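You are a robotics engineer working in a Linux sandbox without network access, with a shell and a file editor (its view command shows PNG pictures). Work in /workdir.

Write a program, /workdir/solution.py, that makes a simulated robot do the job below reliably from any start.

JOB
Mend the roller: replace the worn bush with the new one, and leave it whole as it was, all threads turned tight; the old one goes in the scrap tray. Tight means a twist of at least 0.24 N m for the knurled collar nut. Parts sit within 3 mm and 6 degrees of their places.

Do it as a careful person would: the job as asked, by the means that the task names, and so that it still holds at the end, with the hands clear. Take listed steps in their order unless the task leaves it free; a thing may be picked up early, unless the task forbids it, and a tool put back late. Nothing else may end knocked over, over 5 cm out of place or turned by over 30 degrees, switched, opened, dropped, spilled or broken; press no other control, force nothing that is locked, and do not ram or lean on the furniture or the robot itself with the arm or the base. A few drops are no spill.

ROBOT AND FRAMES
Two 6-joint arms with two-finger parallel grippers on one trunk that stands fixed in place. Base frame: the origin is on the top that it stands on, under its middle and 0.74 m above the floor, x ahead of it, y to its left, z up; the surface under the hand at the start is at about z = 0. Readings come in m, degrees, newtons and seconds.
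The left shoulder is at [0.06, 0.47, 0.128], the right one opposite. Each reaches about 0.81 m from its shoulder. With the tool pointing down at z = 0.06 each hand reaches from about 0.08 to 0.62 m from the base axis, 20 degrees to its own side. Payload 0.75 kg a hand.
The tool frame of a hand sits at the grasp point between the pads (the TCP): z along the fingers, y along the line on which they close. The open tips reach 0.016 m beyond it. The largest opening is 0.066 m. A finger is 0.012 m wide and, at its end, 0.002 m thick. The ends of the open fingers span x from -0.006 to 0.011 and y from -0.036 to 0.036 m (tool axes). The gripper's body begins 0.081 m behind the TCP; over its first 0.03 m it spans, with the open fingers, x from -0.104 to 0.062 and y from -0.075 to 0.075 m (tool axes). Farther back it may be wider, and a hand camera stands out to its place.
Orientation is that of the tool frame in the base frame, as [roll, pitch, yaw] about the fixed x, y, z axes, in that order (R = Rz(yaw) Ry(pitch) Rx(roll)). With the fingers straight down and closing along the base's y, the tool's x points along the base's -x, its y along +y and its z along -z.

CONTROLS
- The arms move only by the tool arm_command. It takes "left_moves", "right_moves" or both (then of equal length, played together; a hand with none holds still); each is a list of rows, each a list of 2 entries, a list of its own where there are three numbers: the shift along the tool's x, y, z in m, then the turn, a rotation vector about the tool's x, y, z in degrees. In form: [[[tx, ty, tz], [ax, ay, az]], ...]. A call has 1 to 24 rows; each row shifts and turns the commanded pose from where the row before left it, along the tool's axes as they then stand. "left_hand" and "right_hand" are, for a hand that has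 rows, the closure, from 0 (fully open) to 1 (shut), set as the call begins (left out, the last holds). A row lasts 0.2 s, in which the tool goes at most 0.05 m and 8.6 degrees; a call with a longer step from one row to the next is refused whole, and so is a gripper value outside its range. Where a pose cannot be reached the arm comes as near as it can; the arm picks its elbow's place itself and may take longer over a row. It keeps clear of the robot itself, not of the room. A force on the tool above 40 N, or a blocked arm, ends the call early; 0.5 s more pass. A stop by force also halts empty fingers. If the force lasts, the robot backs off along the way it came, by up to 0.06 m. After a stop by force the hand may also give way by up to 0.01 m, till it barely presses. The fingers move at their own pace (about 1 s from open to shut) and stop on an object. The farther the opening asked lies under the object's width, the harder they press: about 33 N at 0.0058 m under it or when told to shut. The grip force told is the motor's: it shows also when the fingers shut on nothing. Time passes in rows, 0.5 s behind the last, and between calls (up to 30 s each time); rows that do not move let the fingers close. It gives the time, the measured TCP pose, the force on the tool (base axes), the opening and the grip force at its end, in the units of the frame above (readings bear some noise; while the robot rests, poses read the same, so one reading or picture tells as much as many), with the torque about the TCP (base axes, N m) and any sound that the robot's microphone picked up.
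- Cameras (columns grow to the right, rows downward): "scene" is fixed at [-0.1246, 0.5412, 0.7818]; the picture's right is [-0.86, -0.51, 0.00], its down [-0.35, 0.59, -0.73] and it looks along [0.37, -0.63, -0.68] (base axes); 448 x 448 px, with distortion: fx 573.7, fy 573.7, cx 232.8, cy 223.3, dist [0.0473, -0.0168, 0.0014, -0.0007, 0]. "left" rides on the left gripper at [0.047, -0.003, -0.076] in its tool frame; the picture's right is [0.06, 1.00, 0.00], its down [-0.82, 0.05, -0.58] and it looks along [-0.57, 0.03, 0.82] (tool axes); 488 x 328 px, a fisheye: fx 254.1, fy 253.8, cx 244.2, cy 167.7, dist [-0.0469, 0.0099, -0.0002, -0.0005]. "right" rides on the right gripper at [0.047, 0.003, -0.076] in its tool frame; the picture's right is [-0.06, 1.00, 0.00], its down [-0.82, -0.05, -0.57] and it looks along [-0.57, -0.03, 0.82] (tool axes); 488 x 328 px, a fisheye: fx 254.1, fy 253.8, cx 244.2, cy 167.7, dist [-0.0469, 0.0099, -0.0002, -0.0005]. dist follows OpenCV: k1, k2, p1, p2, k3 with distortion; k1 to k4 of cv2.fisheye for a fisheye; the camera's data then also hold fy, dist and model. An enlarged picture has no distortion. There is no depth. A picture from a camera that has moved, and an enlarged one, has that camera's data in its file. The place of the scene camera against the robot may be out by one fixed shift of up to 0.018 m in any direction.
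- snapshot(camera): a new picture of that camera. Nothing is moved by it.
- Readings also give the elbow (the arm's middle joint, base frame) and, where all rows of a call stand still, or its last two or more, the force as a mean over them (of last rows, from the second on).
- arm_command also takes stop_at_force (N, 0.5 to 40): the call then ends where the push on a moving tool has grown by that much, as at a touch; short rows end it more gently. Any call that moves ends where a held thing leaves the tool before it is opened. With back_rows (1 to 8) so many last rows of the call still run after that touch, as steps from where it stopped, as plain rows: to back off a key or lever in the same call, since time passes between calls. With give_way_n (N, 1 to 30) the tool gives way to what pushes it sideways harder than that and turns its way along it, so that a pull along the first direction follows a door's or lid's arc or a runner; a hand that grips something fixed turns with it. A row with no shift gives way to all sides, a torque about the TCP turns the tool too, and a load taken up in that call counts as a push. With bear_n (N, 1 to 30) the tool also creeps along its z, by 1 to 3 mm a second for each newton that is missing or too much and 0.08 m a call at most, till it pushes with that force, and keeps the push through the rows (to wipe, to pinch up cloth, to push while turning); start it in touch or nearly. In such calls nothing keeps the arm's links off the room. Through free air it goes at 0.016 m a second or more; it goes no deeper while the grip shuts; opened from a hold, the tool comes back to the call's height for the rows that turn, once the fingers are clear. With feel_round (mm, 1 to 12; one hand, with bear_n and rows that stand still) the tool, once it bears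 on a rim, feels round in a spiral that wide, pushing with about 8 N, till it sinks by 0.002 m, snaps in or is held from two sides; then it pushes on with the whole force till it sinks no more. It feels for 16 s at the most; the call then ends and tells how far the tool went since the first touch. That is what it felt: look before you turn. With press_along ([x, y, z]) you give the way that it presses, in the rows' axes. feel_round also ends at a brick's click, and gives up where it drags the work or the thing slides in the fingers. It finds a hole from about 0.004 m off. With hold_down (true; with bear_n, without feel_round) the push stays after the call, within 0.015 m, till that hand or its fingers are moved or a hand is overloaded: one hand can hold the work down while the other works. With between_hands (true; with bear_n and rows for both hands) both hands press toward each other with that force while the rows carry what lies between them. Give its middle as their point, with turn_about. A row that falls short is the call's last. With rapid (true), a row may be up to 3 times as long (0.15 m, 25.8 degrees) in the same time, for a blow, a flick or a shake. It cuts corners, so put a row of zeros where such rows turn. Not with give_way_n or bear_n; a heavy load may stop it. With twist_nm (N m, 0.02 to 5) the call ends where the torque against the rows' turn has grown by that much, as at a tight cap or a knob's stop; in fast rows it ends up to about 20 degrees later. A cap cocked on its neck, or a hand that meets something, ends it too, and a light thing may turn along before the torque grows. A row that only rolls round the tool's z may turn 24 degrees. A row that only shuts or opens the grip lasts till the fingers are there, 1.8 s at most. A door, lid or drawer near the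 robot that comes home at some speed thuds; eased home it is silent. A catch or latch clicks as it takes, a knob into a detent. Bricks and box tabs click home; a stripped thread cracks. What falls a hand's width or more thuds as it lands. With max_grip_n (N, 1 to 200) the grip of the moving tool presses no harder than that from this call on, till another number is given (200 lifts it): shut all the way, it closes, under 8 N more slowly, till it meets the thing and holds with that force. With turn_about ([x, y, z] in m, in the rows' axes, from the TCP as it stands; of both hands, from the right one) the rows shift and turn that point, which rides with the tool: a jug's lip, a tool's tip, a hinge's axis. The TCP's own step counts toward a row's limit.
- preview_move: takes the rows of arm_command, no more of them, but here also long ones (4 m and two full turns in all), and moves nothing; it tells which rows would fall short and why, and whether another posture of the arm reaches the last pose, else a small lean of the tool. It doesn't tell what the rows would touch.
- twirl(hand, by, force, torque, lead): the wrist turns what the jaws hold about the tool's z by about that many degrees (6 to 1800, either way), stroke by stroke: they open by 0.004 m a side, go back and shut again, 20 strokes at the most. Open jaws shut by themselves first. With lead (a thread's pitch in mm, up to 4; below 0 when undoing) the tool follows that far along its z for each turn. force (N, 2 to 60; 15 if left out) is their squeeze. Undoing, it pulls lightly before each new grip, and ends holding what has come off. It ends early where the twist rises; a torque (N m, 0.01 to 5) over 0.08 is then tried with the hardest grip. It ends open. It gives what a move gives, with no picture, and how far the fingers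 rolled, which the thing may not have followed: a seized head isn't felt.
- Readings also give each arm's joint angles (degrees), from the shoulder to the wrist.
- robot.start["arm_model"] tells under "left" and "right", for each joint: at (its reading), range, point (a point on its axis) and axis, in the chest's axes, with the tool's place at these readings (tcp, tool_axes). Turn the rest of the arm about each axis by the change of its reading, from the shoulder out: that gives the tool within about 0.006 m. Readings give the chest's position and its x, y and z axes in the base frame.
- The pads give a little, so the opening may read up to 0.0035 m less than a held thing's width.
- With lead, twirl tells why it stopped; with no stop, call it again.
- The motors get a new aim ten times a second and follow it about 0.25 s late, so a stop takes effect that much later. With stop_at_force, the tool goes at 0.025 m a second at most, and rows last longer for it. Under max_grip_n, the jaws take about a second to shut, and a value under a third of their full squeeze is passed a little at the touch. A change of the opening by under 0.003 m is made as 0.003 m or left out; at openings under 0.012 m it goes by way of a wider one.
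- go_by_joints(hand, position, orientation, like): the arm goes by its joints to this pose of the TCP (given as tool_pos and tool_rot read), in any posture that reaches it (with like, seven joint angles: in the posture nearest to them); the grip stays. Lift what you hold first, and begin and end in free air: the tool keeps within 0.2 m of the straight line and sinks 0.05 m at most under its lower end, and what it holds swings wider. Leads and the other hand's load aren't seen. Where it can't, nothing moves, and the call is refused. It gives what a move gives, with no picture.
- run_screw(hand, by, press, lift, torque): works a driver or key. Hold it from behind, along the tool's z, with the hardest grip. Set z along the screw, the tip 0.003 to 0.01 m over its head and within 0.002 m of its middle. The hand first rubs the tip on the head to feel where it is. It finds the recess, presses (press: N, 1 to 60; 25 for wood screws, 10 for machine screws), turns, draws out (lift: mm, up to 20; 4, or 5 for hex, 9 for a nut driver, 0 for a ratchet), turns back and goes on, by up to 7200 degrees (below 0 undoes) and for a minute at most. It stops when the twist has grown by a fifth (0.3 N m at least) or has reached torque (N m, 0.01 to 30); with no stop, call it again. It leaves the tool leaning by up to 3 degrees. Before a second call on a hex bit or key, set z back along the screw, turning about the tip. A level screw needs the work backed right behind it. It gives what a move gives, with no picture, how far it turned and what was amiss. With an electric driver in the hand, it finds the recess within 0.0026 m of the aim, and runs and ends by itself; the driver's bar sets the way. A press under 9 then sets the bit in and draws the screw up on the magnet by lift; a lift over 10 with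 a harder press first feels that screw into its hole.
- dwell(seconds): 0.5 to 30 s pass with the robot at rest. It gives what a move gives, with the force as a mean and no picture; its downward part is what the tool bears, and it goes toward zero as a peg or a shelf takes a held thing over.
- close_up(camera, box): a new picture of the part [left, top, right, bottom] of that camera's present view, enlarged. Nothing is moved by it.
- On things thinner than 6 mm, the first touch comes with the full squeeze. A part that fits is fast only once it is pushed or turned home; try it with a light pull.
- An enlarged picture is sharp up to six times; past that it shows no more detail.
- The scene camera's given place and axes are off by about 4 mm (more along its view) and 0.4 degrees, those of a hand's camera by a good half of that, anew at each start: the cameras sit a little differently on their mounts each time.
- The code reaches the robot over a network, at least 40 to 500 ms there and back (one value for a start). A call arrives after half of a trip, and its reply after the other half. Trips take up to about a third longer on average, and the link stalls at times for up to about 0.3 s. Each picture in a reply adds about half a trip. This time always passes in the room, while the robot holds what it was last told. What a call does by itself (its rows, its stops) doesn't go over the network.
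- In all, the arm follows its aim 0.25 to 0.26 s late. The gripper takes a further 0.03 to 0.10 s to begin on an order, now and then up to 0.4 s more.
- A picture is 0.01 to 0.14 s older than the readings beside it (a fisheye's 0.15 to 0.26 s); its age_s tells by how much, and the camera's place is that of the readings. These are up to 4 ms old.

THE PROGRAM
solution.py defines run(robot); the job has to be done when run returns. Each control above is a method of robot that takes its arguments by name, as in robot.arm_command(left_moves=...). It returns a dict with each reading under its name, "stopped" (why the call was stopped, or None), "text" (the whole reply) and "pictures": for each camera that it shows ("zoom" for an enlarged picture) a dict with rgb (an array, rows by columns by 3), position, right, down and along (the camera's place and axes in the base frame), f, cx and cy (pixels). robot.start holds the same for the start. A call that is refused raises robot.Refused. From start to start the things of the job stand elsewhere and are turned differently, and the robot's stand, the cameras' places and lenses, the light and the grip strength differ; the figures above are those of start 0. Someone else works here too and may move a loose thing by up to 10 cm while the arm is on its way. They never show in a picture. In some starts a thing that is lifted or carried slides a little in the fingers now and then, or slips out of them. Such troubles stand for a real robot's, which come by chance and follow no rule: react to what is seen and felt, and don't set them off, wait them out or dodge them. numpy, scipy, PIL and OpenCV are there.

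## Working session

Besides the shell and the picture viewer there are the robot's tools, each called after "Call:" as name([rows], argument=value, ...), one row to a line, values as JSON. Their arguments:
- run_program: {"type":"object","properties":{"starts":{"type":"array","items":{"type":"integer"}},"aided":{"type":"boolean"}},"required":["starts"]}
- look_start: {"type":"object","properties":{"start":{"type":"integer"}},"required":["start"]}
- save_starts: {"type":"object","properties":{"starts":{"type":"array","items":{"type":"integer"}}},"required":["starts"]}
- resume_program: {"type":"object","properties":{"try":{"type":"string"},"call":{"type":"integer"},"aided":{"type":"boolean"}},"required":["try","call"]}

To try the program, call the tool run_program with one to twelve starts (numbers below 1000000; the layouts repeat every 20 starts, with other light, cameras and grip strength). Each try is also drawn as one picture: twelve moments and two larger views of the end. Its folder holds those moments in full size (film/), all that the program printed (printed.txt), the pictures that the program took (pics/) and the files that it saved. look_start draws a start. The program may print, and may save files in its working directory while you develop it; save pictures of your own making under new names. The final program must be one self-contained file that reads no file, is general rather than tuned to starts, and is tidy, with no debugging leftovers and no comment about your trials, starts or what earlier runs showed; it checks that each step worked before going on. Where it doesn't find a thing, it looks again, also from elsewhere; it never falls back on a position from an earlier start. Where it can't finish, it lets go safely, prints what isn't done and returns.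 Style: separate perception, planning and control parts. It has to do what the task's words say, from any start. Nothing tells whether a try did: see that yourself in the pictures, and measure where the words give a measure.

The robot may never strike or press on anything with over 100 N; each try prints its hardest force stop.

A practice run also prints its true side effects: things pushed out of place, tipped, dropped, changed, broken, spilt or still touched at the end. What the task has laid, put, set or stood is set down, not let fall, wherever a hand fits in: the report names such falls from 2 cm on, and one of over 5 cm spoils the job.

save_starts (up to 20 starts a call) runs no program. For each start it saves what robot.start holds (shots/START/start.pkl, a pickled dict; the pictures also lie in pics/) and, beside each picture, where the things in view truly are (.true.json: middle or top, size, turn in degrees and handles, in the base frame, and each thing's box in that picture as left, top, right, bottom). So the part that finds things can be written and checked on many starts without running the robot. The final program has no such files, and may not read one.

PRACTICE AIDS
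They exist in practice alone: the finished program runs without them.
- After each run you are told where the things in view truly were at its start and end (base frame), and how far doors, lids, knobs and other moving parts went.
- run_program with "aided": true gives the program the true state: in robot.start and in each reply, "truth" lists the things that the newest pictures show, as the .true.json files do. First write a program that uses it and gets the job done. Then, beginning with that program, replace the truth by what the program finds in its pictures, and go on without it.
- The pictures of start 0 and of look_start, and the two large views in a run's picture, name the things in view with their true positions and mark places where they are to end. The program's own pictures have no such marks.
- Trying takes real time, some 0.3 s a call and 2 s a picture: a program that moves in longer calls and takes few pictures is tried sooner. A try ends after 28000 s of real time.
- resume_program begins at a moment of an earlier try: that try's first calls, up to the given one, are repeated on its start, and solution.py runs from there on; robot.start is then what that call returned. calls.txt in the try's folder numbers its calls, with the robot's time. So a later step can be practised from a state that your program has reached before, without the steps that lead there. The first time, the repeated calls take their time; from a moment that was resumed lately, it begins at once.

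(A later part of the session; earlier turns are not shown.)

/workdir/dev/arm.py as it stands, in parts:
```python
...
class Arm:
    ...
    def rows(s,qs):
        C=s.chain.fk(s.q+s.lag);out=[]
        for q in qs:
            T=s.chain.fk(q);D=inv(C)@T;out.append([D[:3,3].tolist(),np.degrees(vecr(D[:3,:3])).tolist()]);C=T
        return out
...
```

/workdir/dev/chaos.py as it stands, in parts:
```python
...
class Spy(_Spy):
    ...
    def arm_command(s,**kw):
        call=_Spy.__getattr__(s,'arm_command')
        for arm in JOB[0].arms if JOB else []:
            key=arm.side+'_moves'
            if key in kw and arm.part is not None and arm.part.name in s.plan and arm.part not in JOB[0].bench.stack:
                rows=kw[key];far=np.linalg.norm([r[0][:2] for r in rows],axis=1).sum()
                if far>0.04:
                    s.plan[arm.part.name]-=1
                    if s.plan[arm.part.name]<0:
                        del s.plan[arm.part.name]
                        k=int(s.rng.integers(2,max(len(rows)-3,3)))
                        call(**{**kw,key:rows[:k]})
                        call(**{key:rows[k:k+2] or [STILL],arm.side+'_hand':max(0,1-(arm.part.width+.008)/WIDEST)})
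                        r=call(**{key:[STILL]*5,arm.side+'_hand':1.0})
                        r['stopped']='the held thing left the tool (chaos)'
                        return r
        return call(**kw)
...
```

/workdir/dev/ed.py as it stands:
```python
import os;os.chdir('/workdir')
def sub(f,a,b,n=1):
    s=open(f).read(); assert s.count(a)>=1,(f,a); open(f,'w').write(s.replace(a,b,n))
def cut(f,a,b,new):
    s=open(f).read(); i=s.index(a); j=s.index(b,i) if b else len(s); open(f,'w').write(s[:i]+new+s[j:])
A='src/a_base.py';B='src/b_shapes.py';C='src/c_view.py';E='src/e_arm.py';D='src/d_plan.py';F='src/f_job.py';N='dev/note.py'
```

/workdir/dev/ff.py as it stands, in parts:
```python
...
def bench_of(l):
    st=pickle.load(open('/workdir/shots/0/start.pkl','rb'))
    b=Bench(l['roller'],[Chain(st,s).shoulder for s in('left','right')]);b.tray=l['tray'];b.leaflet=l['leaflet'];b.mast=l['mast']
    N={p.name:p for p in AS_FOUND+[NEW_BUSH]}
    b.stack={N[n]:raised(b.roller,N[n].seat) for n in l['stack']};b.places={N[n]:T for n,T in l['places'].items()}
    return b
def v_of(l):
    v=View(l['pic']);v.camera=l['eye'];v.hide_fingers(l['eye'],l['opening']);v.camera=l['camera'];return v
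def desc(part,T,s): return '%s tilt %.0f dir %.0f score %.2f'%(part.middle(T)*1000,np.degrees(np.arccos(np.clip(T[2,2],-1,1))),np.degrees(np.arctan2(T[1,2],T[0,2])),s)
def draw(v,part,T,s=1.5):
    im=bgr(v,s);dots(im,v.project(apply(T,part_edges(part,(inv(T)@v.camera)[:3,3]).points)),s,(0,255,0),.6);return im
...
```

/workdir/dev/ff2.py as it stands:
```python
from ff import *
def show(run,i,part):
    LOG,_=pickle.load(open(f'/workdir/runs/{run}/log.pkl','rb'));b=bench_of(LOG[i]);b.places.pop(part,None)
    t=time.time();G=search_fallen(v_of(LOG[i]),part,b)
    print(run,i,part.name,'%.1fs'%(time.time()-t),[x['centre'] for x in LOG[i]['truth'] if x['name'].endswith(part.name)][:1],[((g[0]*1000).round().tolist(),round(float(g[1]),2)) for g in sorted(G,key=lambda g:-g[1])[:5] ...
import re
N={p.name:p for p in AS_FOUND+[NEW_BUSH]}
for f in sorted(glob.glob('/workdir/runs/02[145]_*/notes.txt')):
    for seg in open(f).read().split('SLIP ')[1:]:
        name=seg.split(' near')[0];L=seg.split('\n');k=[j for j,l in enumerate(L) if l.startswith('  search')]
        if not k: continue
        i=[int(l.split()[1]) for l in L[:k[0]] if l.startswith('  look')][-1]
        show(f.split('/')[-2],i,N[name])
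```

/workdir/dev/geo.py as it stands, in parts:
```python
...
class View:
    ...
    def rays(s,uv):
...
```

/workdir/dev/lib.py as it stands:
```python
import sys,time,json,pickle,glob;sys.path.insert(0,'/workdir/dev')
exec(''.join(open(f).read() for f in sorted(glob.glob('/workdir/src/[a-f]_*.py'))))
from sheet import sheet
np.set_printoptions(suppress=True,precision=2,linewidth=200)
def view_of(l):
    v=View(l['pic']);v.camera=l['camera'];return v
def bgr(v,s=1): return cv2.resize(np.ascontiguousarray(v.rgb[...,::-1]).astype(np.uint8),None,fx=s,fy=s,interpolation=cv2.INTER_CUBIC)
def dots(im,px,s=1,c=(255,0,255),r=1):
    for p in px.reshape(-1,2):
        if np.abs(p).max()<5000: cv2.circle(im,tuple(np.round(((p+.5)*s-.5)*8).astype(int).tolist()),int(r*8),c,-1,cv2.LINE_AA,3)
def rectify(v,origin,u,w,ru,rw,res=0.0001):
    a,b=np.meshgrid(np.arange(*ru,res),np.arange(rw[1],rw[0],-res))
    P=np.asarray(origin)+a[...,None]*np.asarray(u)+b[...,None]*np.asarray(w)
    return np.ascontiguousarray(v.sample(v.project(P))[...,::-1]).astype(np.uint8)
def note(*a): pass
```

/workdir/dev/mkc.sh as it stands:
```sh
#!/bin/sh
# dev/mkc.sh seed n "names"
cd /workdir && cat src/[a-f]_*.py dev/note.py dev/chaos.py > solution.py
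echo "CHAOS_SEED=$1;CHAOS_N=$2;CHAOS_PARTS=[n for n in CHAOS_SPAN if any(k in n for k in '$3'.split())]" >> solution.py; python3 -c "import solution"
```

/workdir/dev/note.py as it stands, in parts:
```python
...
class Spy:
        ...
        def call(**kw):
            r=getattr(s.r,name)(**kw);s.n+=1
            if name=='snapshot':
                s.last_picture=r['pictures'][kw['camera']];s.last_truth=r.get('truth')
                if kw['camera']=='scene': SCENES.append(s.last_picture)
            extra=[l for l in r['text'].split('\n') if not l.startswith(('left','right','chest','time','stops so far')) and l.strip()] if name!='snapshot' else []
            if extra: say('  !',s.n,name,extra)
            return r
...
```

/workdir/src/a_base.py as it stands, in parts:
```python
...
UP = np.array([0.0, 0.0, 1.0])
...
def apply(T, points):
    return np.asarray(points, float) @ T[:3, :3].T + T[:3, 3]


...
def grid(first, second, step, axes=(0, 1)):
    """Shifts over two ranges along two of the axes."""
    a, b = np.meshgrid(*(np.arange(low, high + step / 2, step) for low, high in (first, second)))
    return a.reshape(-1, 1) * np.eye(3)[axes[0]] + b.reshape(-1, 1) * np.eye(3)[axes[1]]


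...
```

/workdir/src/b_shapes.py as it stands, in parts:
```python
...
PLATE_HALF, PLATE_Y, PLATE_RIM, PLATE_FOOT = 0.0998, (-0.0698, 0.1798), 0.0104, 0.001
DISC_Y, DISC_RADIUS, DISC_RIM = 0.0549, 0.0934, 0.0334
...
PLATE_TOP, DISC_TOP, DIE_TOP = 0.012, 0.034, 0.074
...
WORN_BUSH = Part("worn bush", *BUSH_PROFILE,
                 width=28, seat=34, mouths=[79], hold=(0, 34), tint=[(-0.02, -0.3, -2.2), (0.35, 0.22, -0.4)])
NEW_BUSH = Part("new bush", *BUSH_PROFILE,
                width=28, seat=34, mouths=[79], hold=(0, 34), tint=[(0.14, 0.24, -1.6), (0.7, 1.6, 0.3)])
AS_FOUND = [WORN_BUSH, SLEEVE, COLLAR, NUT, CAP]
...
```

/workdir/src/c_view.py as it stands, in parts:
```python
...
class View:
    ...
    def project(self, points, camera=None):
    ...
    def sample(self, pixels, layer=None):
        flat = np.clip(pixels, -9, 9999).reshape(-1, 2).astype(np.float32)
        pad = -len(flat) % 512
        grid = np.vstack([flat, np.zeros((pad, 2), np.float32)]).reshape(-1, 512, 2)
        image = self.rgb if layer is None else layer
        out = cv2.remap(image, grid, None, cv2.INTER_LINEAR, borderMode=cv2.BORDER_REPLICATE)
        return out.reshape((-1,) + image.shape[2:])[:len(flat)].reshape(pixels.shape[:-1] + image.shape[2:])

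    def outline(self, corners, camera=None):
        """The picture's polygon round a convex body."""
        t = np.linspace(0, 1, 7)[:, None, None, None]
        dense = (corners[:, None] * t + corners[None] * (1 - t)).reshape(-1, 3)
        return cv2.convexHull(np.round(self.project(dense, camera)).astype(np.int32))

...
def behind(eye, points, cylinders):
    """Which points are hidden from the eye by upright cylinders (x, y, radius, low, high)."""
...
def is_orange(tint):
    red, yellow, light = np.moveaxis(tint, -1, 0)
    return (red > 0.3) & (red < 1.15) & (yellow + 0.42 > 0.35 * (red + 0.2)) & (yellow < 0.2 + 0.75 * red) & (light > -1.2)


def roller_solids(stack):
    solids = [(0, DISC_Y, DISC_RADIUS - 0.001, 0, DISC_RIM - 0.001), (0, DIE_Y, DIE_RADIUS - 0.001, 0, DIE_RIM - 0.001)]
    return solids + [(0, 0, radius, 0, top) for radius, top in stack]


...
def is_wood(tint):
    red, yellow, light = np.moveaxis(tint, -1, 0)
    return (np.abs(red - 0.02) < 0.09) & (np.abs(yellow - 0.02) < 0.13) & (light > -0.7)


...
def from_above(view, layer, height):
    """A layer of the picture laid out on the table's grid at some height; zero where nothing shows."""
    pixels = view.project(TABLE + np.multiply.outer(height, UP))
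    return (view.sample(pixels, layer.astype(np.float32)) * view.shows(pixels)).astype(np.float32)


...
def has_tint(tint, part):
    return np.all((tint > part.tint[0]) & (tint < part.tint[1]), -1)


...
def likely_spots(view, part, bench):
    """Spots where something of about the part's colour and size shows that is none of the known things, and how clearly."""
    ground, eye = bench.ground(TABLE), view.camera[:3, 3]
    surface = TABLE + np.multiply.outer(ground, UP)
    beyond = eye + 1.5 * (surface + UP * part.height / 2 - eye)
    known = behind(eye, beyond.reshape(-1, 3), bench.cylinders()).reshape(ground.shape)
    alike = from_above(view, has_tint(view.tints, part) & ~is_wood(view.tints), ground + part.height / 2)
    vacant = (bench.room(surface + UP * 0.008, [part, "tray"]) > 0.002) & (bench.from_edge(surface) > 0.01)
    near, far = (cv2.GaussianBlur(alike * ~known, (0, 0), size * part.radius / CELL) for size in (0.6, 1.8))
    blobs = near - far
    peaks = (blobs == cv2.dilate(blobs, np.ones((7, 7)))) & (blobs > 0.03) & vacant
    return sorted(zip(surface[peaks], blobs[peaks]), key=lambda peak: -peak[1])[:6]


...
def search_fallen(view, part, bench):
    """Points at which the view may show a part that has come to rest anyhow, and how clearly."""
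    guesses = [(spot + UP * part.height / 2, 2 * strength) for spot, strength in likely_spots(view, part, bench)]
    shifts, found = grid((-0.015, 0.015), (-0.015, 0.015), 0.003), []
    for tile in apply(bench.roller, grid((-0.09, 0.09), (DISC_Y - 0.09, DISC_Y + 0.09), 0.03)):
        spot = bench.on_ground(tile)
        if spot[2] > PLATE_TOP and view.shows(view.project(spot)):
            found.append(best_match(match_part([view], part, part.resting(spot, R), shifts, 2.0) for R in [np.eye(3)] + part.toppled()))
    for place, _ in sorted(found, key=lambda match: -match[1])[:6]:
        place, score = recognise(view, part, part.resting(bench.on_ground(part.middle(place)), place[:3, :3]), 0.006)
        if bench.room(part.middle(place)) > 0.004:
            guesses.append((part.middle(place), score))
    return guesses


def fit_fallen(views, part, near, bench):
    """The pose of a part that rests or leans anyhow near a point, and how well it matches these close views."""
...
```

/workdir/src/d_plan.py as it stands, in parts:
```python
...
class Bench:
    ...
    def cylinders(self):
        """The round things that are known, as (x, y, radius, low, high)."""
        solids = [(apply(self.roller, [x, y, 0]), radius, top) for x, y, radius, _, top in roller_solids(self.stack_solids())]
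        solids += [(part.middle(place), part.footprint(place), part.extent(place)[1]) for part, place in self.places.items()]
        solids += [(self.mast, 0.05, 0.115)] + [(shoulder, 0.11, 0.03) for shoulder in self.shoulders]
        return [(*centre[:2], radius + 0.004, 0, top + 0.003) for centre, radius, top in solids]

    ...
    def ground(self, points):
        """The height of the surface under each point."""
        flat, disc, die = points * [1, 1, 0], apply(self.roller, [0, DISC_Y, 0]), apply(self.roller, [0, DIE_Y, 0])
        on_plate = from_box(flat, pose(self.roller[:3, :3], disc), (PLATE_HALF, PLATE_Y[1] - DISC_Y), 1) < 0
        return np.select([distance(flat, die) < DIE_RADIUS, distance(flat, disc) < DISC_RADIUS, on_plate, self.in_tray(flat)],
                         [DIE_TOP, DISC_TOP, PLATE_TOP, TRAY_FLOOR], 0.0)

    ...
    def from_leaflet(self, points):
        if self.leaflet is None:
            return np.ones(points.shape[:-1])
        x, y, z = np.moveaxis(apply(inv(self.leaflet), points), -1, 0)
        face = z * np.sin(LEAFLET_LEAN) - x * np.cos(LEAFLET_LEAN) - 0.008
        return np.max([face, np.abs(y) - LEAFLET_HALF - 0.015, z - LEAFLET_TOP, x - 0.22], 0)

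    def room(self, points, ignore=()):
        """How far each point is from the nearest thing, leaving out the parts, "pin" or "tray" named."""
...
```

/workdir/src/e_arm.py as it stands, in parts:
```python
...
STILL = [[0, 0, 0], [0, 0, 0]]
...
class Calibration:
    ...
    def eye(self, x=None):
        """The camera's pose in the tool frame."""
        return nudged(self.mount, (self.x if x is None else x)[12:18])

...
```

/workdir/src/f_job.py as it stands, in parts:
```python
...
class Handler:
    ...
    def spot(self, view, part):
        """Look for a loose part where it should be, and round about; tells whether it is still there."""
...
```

```bash
cd /workdir && python3 - <<'E'
exec(open('/workdir/dev/ed.py').read())
cut(C,"    beyond = eye + 1.5","    vacant = (bench.room(surface","""    rays = surface + UP * part.height / 2 - eye
    known = behind(eye, eye + 1.5 * rays.reshape(-1, 3), bench.cylinders()).reshape(ground.shape)
    known |= np.any([bench.from_leaflet(eye + share * rays) < 0 for share in np.arange(0.4, 1.6, 0.1) if share < 1.05 or eye[2] < 0.5], 0) & True
    plate = np.zeros_like(view.clear)
    cv2.fillConvexPoly(plate, view.outline(apply(bench.roller, PLATE_CORNERS)), 1)
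    usual = is_wood(view.tints) | is_orange(view.tints) & (cv2.dilate(plate, np.ones((5, 5))) > 0)
    alike = from_above(view, has_tint(view.tints, part) & ~usual, ground + part.height / 2)
""")
sub(C,"""    known |= np.any([bench.from_leaflet(eye + share * rays) < 0 for share in np.arange(0.4, 1.6, 0.1) if share < 1.05 or eye[2] < 0.5], 0) & True
""","""    for share in np.linspace(0.4, 1, 8):
        known |= bench.from_leaflet(eye + share * rays * np.minimum(eye[2] / -rays[..., 2:], 2)) < 0
""")
sub(B,"DISC_Y, DISC_RADIUS","""PLATE_CORNERS = np.array([[x, y, z] for x in (-PLATE_HALF, PLATE_HALF) for y in PLATE_Y for z in (0, PLATE_RIM)])
DISC_Y, DISC_RADIUS""")
sub(C,"""apply(bench.roller, grid((-0.09, 0.09), (DISC_Y - 0.09, DISC_Y + 0.09), 0.03)):""","""apply(bench.roller, grid((-0.09, 0.09), np.add(PLATE_Y, (0.005, 0)), 0.03)):""")
sub(C,"if spot[2] > PLATE_TOP and view.shows","if view.shows")
E
cd dev; cat > ff3.py <<'E'
from ff import *
LOG,_=pickle.load(open('/workdir/runs/025_start5/log.pkl','rb'))
ims=[]
for i in (41,43):
    v=v_of(LOG[i]);m=has_tint(v.tints,WORN_BUSH)
    im=bgr(v);im2=im.copy();im2[m]=(255,0,255);ims.append(np.hstack([im,im2]))
    px=v.project(np.array([[.3075,.06,.025],[.3075,.085,.04],[.3075,.07,.03]]));print(v.sample(px,v.tints))
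cv2.imwrite('a.png',np.vstack(ims))
E
python3 ff3.py; python3 ff2.py
```

```text
[[ 0.08  0.03 -0.89]
 [ 0.15  0.04 -1.61]
 [ 0.05 -0.01 -0.65]]
[[ 0.11  0.1  -0.86]
 [ 0.25  0.06 -2.52]
 [ 0.23  0.13 -1.67]]
021_start0 51 thrust collar 1.8s [[0.137, 0.289, 0.005]] [([305.0, 171.0, 55.0], 0.53), ([395.0, 35.0, 5.0], 0.36), ([291.0, 160.0, 55.0], 0.25), ([383.0, 91.0, 17.0], 0.15), ([355.0, 75.0, 21.0], 0.15)]
021_start13 49 worn bush 4.6s [[0.201, -0.046, 0.017]] [([210.0, -65.0, 22.0], 0.59), ([292.0, 152.0, 51.0], 0.21), ([291.0, 150.0, 51.0], 0.21), ([219.0, 100.0, 51.0], 0.2), ([219.0, 100.0, 51.0], 0.2)]
021_start17 54 new bush 5.8s [[0.214, -0.036, 0.022]] [([210.0, -45.0, 22.0], 1.0), ([269.0, 38.0, 29.0], 0.52), ([301.0, 38.0, 29.0], 0.51), ([291.0, 38.0, 29.0], 0.5), ([208.0, 38.0, 29.0], 0.45)]
024_start11 24 collar nut 2.4s [[0.139, 0.115, 0.008]] [([130.0, 120.0, 8.0], 1.24), ([297.0, 202.0, 51.0], 0.59), ([655.0, -95.0, 8.0], 0.35), ([220.0, 78.0, 17.0], 0.26), ([285.0, 78.0, 17.0], 0.24)]
025_start0 61 thrust collar 4.4s [[0.213, 0.187, 0.039]] [([227.0, 186.0, 39.0], 0.72), ([239.0, 274.0, 55.0], 0.42), ([235.0, 276.0, 33.0], 0.3), ([332.0, 309.0, 33.0], 0.23), ([223.0, 154.0, 55.0], 0.22)]
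025_start0 69 collar nut 2.9s [[0.232, 0.137, 0.042]] [([247.0, 136.0, 42.0], 0.78), ([665.0, 330.0, 8.0], 0.56), ([585.0, 305.0, 8.0], 0.55), ([525.0, 285.0, 8.0], 0.34), ([214.0, 251.0, 29.0], 0.31)]
025_start2 35 steel sleeve 5.0s [[-0.15, 0.231, 0.02]] [([-135.0, 240.0, 20.0], 1.0), ([204.0, 107.0, 37.0], 0.56), ([90.0, 317.0, 36.0], 0.48), ([435.0, 515.0, 20.0], 0.47), ([114.0, 320.0, 36.0], 0.36)]
025_start2 52 new bush 8.1s [[0.127, 0.082, 0.034]] [([139.0, 92.0, 34.0], 0.71), ([165.0, 117.0, 29.0], 0.43), ([82.0, 104.0, 29.0], 0.26), ([44.0, 232.0, 51.0], 0.23), ([156.0, 217.0, 51.0], 0.23)]
025_start3 23 collar nut 3.0s [[0.159, 0.138, 0.042]] [([159.0, 159.0, 51.0], 0.55), ([580.0, 325.0, 8.0], 0.43), ([465.0, 285.0, 8.0], 0.36), ([157.0, 201.0, 29.0], 0.32), ([210.0, 56.0, 29.0], 0.3)]
025_start4 8 grease nipple cap 3.9s [] [([97.0, 246.0, 21.0], 0.32), ([97.0, 248.0, 21.0], 0.28), ([174.0, 119.0, 43.0], 0.26), ([105.0, 217.0, 43.0], 0.26)]
025_start4 46 collar nut 2.7s [[0.041, 0.169, 0.008]] [([40.0, 165.0, 8.0], 1.09), ([200.0, 194.0, 51.0], 0.61), ([50.0, 15.0, 8.0], 0.47), ([193.0, 180.0, 51.0], 0.47), ([143.0, 128.0, 51.0], 0.41)]
025_start4 57 steel sleeve 5.2s [[0.065, 0.192, 0.024]] [([65.0, 190.0, 20.0], 0.76), ([50.0, 20.0, 20.0], 0.34), ([540.0, 405.0, 20.0], 0.25), ([99.0, 282.0, 36.0], 0.2), ([123.0, 164.0, 59.0], 0.19)]
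025_start5 9 grease nipple cap 3.5s [[0.133, 0.166, 0.008]] [([135.0, 165.0, 8.0], 1.19), ([300.0, 182.0, 43.0], 0.27), ([274.0, 107.0, 21.0], 0.19), ([275.0, 123.0, 43.0], 0.16), ([252.0, 113.0, 21.0], 0.15)]
025_start5 41 worn bush 8.0s [[0.302, 0.068, 0.022]] [([310.0, 75.0, 22.0], 1.05), ([344.0, 101.0, 29.0], 0.53), ([354.0, 105.0, 29.0], 0.24), ([230.0, 243.0, 51.0], 0.23), ([315.0, -110.0, 22.0], 0.22)]
025_start6 29 thrust collar 3.1s [[0.045, 0.191, 0.005]] [([50.0, 190.0, 5.0], 1.19), ([272.0, 98.0, 55.0], 0.46), ([272.0, 188.0, 55.0], 0.28), ([273.0, 188.0, 55.0], 0.28), ([303.0, 188.0, 55.0], 0.18)]
```

View /workdir/dev/a.png

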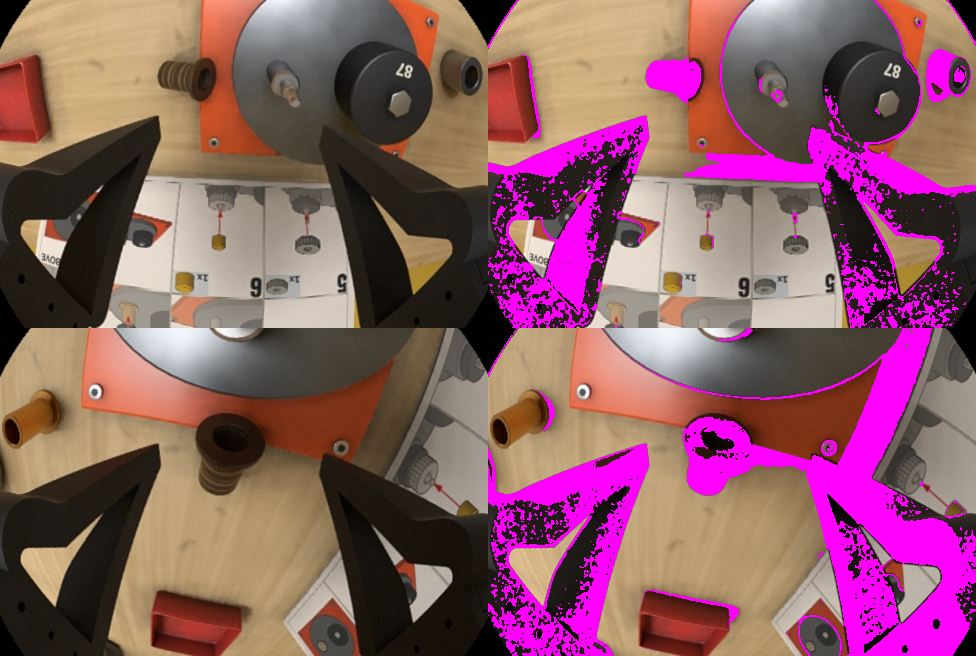

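```bash
cd /workdir && python3 - <<'E'
exec(open('/workdir/dev/ed.py').read())
sub('dev/chaos.py',"""                        call(**{key:rows[k:k+2] or [STILL],""","""                        if CHAOS_TILT:
                            up=max(0,0.13-call(**{key:[STILL]})[arm.side+'_tool_pos'][2])
                            call(**{key:[[[0,0,-up/3],[0,0,0]]]*3+[[[0,0,0],[0,-8,0]]]*int(s.rng.integers(5,9))+[STILL]});rows=[]
                        call(**{key:rows[k:k+2] or [STILL]*2,""")
sub('dev/mkc.sh',"CHAOS_SEED=$1;","CHAOS_TILT=${4:-0};CHAOS_SEED=$1;")
E
dev/mkc.sh 1 1 "sleeve new" 1
```

```text
(no output)
```

Call:
run_program(starts=[3,5,7,10], aided=true)

```text
start 3: the program ran to its end; ended at 1312 s after 586 calls; force stops 0; side effects: none; picture: runs/026_start3/film.png
truly, at the start (base frame, m): new bush middle [0.321, -0.043, 0.022], turned 41.0 degrees; steel sleeve middle [0.24, 0.1, 0.058], turned -90.0 degrees; thrust collar middle [0.24, 0.1, 0.084], turned -90.0 degrees; knurled collar nut middle [0.24, 0.1, 0.097], turned -90.0 degrees; grease nipple cap middle [0.24, 0.1, 0.113], turned -90.0 degrees; scrap tray top [0.222, -0.172, 0.004], turned 178.0 degrees; scrap tray middle [0.222, -0.172, 0.018], turned 178.0 degrees; roller leaflet middle [0.508, 0.067, 0.133], turned -91.0 degrees
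truly, at the end (base frame, m): steel sleeve middle [0.24, 0.1, 0.058], turned -84.0 degrees; thrust collar middle [0.241, 0.1, 0.084], turned -90.0 degrees; knurled collar nut middle [0.24, 0.1, 0.097], turned 136.0 degrees; grease nipple cap middle [0.24, 0.1, 0.113], turned -90.0 degrees; worn bush middle [0.208, -0.169, 0.026], turned -90.0 degrees; scrap tray top [0.222, -0.172, 0.004], turned 178.0 degrees; scrap tray middle [0.222, -0.172, 0.018], turned 178.0 degrees
chaos {'new bush': 1}
Trouble: the new bush slipped from the right hand.
SLIP new bush near [ 238.9 -103.5  120.6] truth [([0.257, -0.083, 0.022], 0)]
The roller is mended and the worn bush is in the scrap tray.
cpu 86 pics 100

start 5: the program ran to its end; ended at 850 s after 330 calls; force stops 0; side effects: none; picture: runs/026_start5/film.png
truly, at the start (base frame, m): new bush middle [0.141, 0.07, 0.022], turned 142.0 degrees; steel sleeve middle [0.29, 0.15, 0.058], turned -90.0 degrees; thrust collar middle [0.29, 0.15, 0.084], turned -90.0 degrees; knurled collar nut middle [0.29, 0.15, 0.097], turned -90.0 degrees; grease nipple cap middle [0.29, 0.15, 0.113], turned -90.0 degrees; scrap tray top [0.31, -0.2, 0.004], turned -93.0 degrees; scrap tray middle [0.31, -0.2, 0.018], turned -93.0 degrees; roller leaflet middle [0.526, 0.053, 0.133], turned -90.0 degrees
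truly, at the end (base frame, m): new bush middle [0.072, 0.008, 0.017], turned -43.0 degrees; steel sleeve middle [0.147, 0.289, 0.02], turned -135.0 degrees; thrust collar middle [0.076, 0.14, 0.005], turned -90.0 degrees; knurled collar nut middle [0.066, 0.262, 0.008], turned 104.0 degrees; grease nipple cap middle [0.134, 0.209, 0.008], turned -90.0 degrees; worn bush middle [0.311, -0.2, 0.026], turned -90.0 degrees; scrap tray top [0.31, -0.2, 0.004], turned -93.0 degrees; scrap tray middle [0.31, -0.2, 0.018], turned -93.0 degrees
chaos {'new bush': 0}
Trouble: the new bush slipped from the left hand.
SLIP new bush near [193.2  93.8 179.5] truth [([0.072, 0.008, 0.017], 98)]
Trouble: the fingers missed the new bush.
Trouble: the hand has no room to take the new bush.
Trouble: the hand has no room to take the new bush.
Trouble: the hand has no room to take the new bush.
Trouble: the hand has no room to take the new bush.
Stopped: the hand has no room to take the new bush.
Not done: fitting the new bush, fitting the steel sleeve, fitting the thrust collar, fitting the collar nut, fitting the grease nipple cap.
cpu 139 pics 71

start 7: the program ran to its end; ended at 1024 s after 540 calls; force stops 0; side effects: none; picture: runs/026_start7/film.png
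truly, at the start (base frame, m): new bush middle [0.073, -0.077, 0.022], turned -123.0 degrees; steel sleeve middle [0.24, 0.05, 0.058], turned -90.0 degrees; thrust collar middle [0.24, 0.05, 0.084], turned -90.0 degrees; knurled collar nut middle [0.24, 0.05, 0.097], turned -90.0 degrees; grease nipple cap middle [0.24, 0.05, 0.113], turned -90.0 degrees; scrap tray top [0.303, -0.175, 0.004], turned -71.0 degrees; scrap tray middle [0.303, -0.175, 0.018], turned -71.0 degrees; roller leaflet middle [0.47, 0.176, 0.133], turned -94.0 degrees
truly, at the end (base frame, m): steel sleeve middle [0.241, 0.05, 0.058], turned -33.0 degrees; thrust collar middle [0.24, 0.049, 0.084], turned -90.0 degrees; knurled collar nut middle [0.24, 0.05, 0.097], turned -119.0 degrees; grease nipple cap middle [0.24, 0.05, 0.113], turned -91.0 degrees; worn bush middle [0.305, -0.175, 0.026], turned -92.0 degrees; scrap tray top [0.303, -0.175, 0.004], turned -71.0 degrees; roller leaflet middle [0.47, 0.176, 0.133], turned -94.0 degrees; scrap tray middle [0.303, -0.175, 0.018], turned -71.0 degrees
chaos {'steel sleeve': 1}
Trouble: the steel sleeve slipped from the left hand.
SLIP steel sleeve near [160.4 236.5 132.6] truth [([0.105, 0.271, 0.02], 180)]
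The roller is mended and the worn bush is in the scrap tray.
cpu 53 pics 87

start 10: the program ran to its end; ended at 1028 s after 524 calls; force stops 0; side effects: none; picture: runs/026_start10/film.png
truly, at the start (base frame, m): new bush middle [0.278, -0.052, 0.022], turned -94.0 degrees; steel sleeve middle [0.24, 0.1, 0.058], turned -90.0 degrees; thrust collar middle [0.24, 0.1, 0.084], turned -90.0 degrees; knurled collar nut middle [0.24, 0.1, 0.097], turned -90.0 degrees; grease nipple cap middle [0.24, 0.1, 0.113], turned -90.0 degrees; scrap tray top [0.26, -0.25, 0.004], turned -93.0 degrees; roller leaflet middle [0.478, 0.095, 0.133], turned -90.0 degrees; scrap tray middle [0.26, -0.25, 0.018], turned -93.0 degrees
truly, at the end (base frame, m): steel sleeve middle [0.24, 0.099, 0.058], turned -86.0 degrees; thrust collar middle [0.24, 0.099, 0.084], turned -90.0 degrees; knurled collar nut middle [0.24, 0.1, 0.097], turned 130.0 degrees; grease nipple cap middle [0.24, 0.1, 0.113], turned -90.0 degrees; worn bush middle [0.261, -0.25, 0.026], turned -91.0 degrees; scrap tray top [0.26, -0.25, 0.004], turned -93.0 degrees; scrap tray middle [0.26, -0.25, 0.018], turned -93.0 degrees
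chaos {'steel sleeve': 4}
The roller is mended and the worn bush is in the scrap tray.
cpu 41 pics 88
```

```bash
cd /workdir && for r in 026_start3 026_start5; do echo $r; grep -v "^  look\|^  push\|^  held" runs/$r/notes.txt | sed -n '/SLIP/,/^put_on new/p' | cut -c1-170 | head -32; done
```

```text
026_start3
SLIP new bush near [ 238.9 -103.5  120.6] truth [([0.257, -0.083, 0.022], 0)]
find new bush call 280
  guess new bush [260. -90.  22.] 1.07
  examined new bush [262.  -88.5  22.5] tilt 0 dir 0 0.76 truth [([0.257, -0.083, 0.022], 0, 46.0)]
pick_up right new bush call 287
  spot new bush [256.1 -87.3   0.5] 0.15
  search new bush [ 284.2 -131.9   -0.1] 0.09
find new bush call 290
  height new bush [246.   96.9  49.5] 0.17
  guess new bush [270. -15.  22.] 1.18
  examined new bush [269. -14.  20.] tilt 0 dir 0 0.77 truth [([0.262, -0.01, 0.022], 0, 46.0)]
pick_up left new bush call 301
  spot new bush [268.8 -13.   -1. ] 0.78
put_on new bush call 308
026_start5
SLIP new bush near [193.2  93.8 179.5] truth [([0.072, 0.008, 0.017], 98)]
find new bush call 260
  height new bush [295.7 150.2  52. ] 0.17
  guess new bush [85.  0. 22.] 0.87
  examined new bush [68.5  0.  15. ] tilt 92 dir -6 0.44 truth [([0.072, 0.008, 0.017], 98, -46.0)]
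pick_up left new bush call 273
  spot new bush (array([43.7, 10.1, 15.8]), array([ 1. , -0.1, -0. ])) 0.43
TROUBLE the fingers missed the new bush
recover  call 283
find new bush call 289
  guess new bush [85. 15. 22.] 0.48
  examined new bush [78.   6.  13.8] tilt 96 dir 75 0.5 truth [([0.072, 0.008, 0.017], 98, -43.0)]
pick_up left new bush call 295
TROUBLE the hand has no room to take the new bush
recover  call 295
find new bush call 300
  guess new bush [80. 10. 22.] 0.8
  examined new bush [78.   5.  12.3] tilt 98 dir 73 0.46 truth [([0.072, 0.008, 0.017], 98, -43.0)]
pick_up left new bush call 306
TROUBLE the hand has no room to take the new bush
recover  call 306
find new bush call 311
  guess new bush [80. 10. 22.] 0.87
  examined new bush [78.   6.  13.3] tilt 96 dir 73 0.47 truth [([0.072, 0.008, 0.017], 98, -43.0)]
pick_up left new bush call 317
TROUBLE the hand has no room to take the new bush
recover  call 317
find new bush call 322
  guess new bush [80. 10. 22.] 0.79
  examined new bush [78.   5.  13.3] tilt 105 dir 77 0.45 truth [([0.072, 0.008, 0.017], 98, -43.0)]
pick_up left new bush call 328
TROUBLE the hand has no room to take the new bush
```

View /workdir/runs/026_start5/film.png

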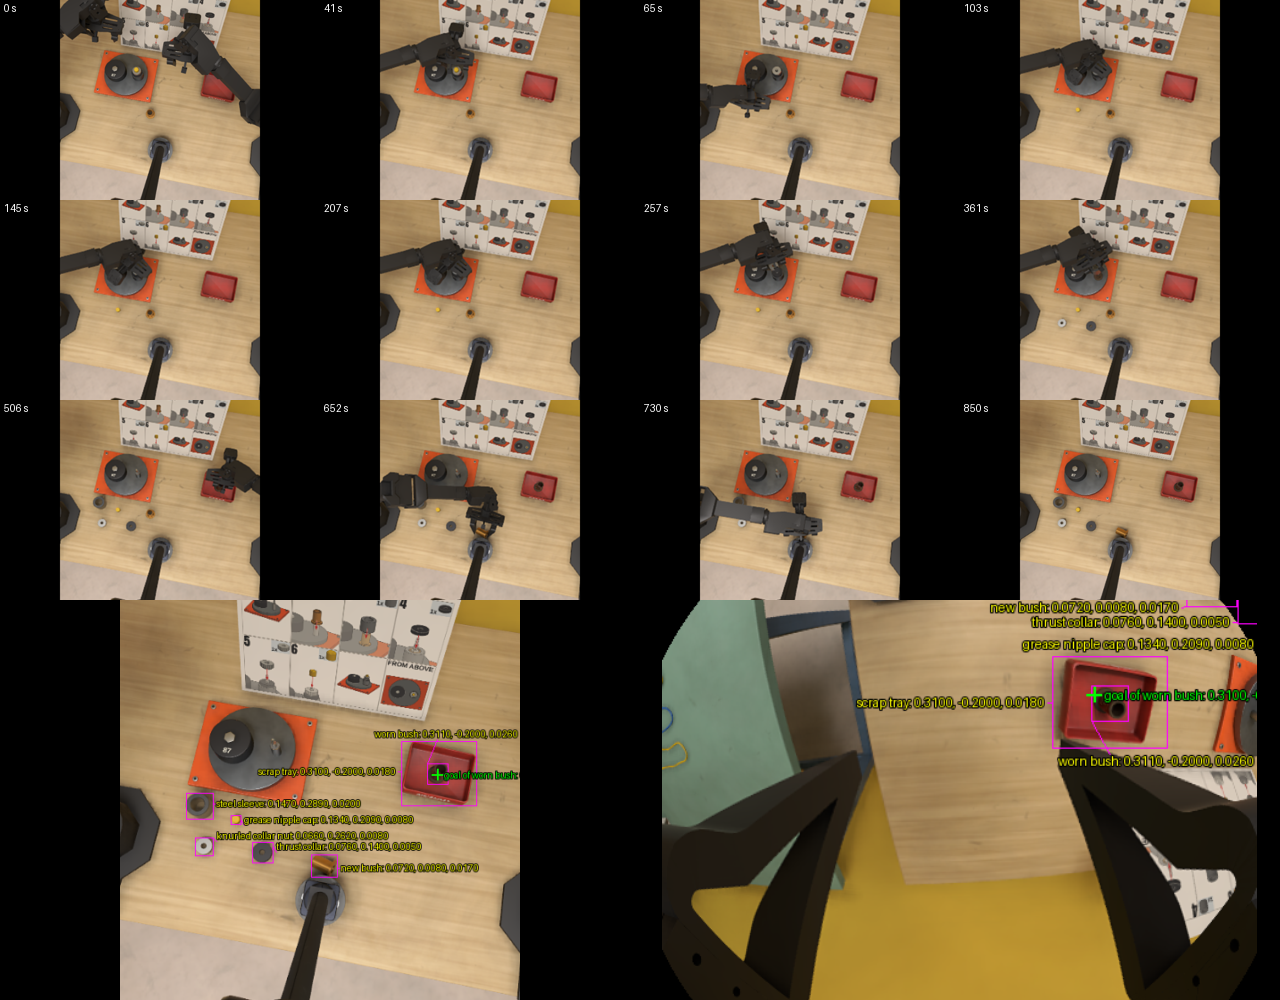

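```bash
cd /workdir/dev && cat > ff4.py <<'E'
from ff import *
run,name=sys.argv[1:3];K=[int(k) for k in sys.argv[3:]] or [0]
part={p.name:p for p in AS_FOUND+[NEW_BUSH]}[name]
LOG,_=pickle.load(open(f'/workdir/runs/{run}/log.pkl','rb'))
L=open(f'/workdir/runs/{run}/notes.txt').read().split('\n');ims=[]
for k in K:
    j=[j for j,l in enumerate(L) if l.startswith('  examined '+name)][k]
    I=[int(l.split()[1]) for l in L[:j] if l.startswith('  look')][-2:]
    g=[l for l in L[:j] if l.startswith('  guess')][-1];near=np.array(g.split('[')[1].split(']')[0].split(),float)/1000
    print(*[l for l in L[:j] if l.startswith('  look')][-2:],L[j],sep='\n')
    V=[v_of(LOG[i]) for i in I];T,s=fit_fallen(V,part,near,bench_of(LOG[I[0]]));print(desc(part,T,s))
    ims.append(np.hstack([draw(v,part,T) for v in V]))
cv2.imwrite('a.png',np.vstack(ims))
E
python3 ff4.py 026_start5 "new bush" 0 1
```

```text
  look 56 left t 611.3 fix [ 0.3 -1.9 -0.5] 0.46 43 at [-210.7 -151.2  121. ] 13
  look 57 left t 617.5 fix [-0.  0.  0.] 0.97 28 at [-181.3 -148.8  122.7] -87
  examined new bush [68.5  0.  15. ] tilt 92 dir -6 0.44 truth [([0.072, 0.008, 0.017], 98, -46.0)]
[68.5 -0.  15. ] tilt 92 dir -6 score 0.44
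  look 60 left t 684.4 fix [-0.3 -0.6 -0.2] 0.5 51 at [-210.2 -135.5  117.8] 13
  look 61 left t 690.3 fix [-0.2  0.3 -0.1] 1.0 38 at [-183.  -132.3  124.2] -87
  examined new bush [78.   6.  13.8] tilt 96 dir 75 0.5 truth [([0.072, 0.008, 0.017], 98, -43.0)]
[78.    6.   13.75] tilt 96 dir 75 score 0.50
```

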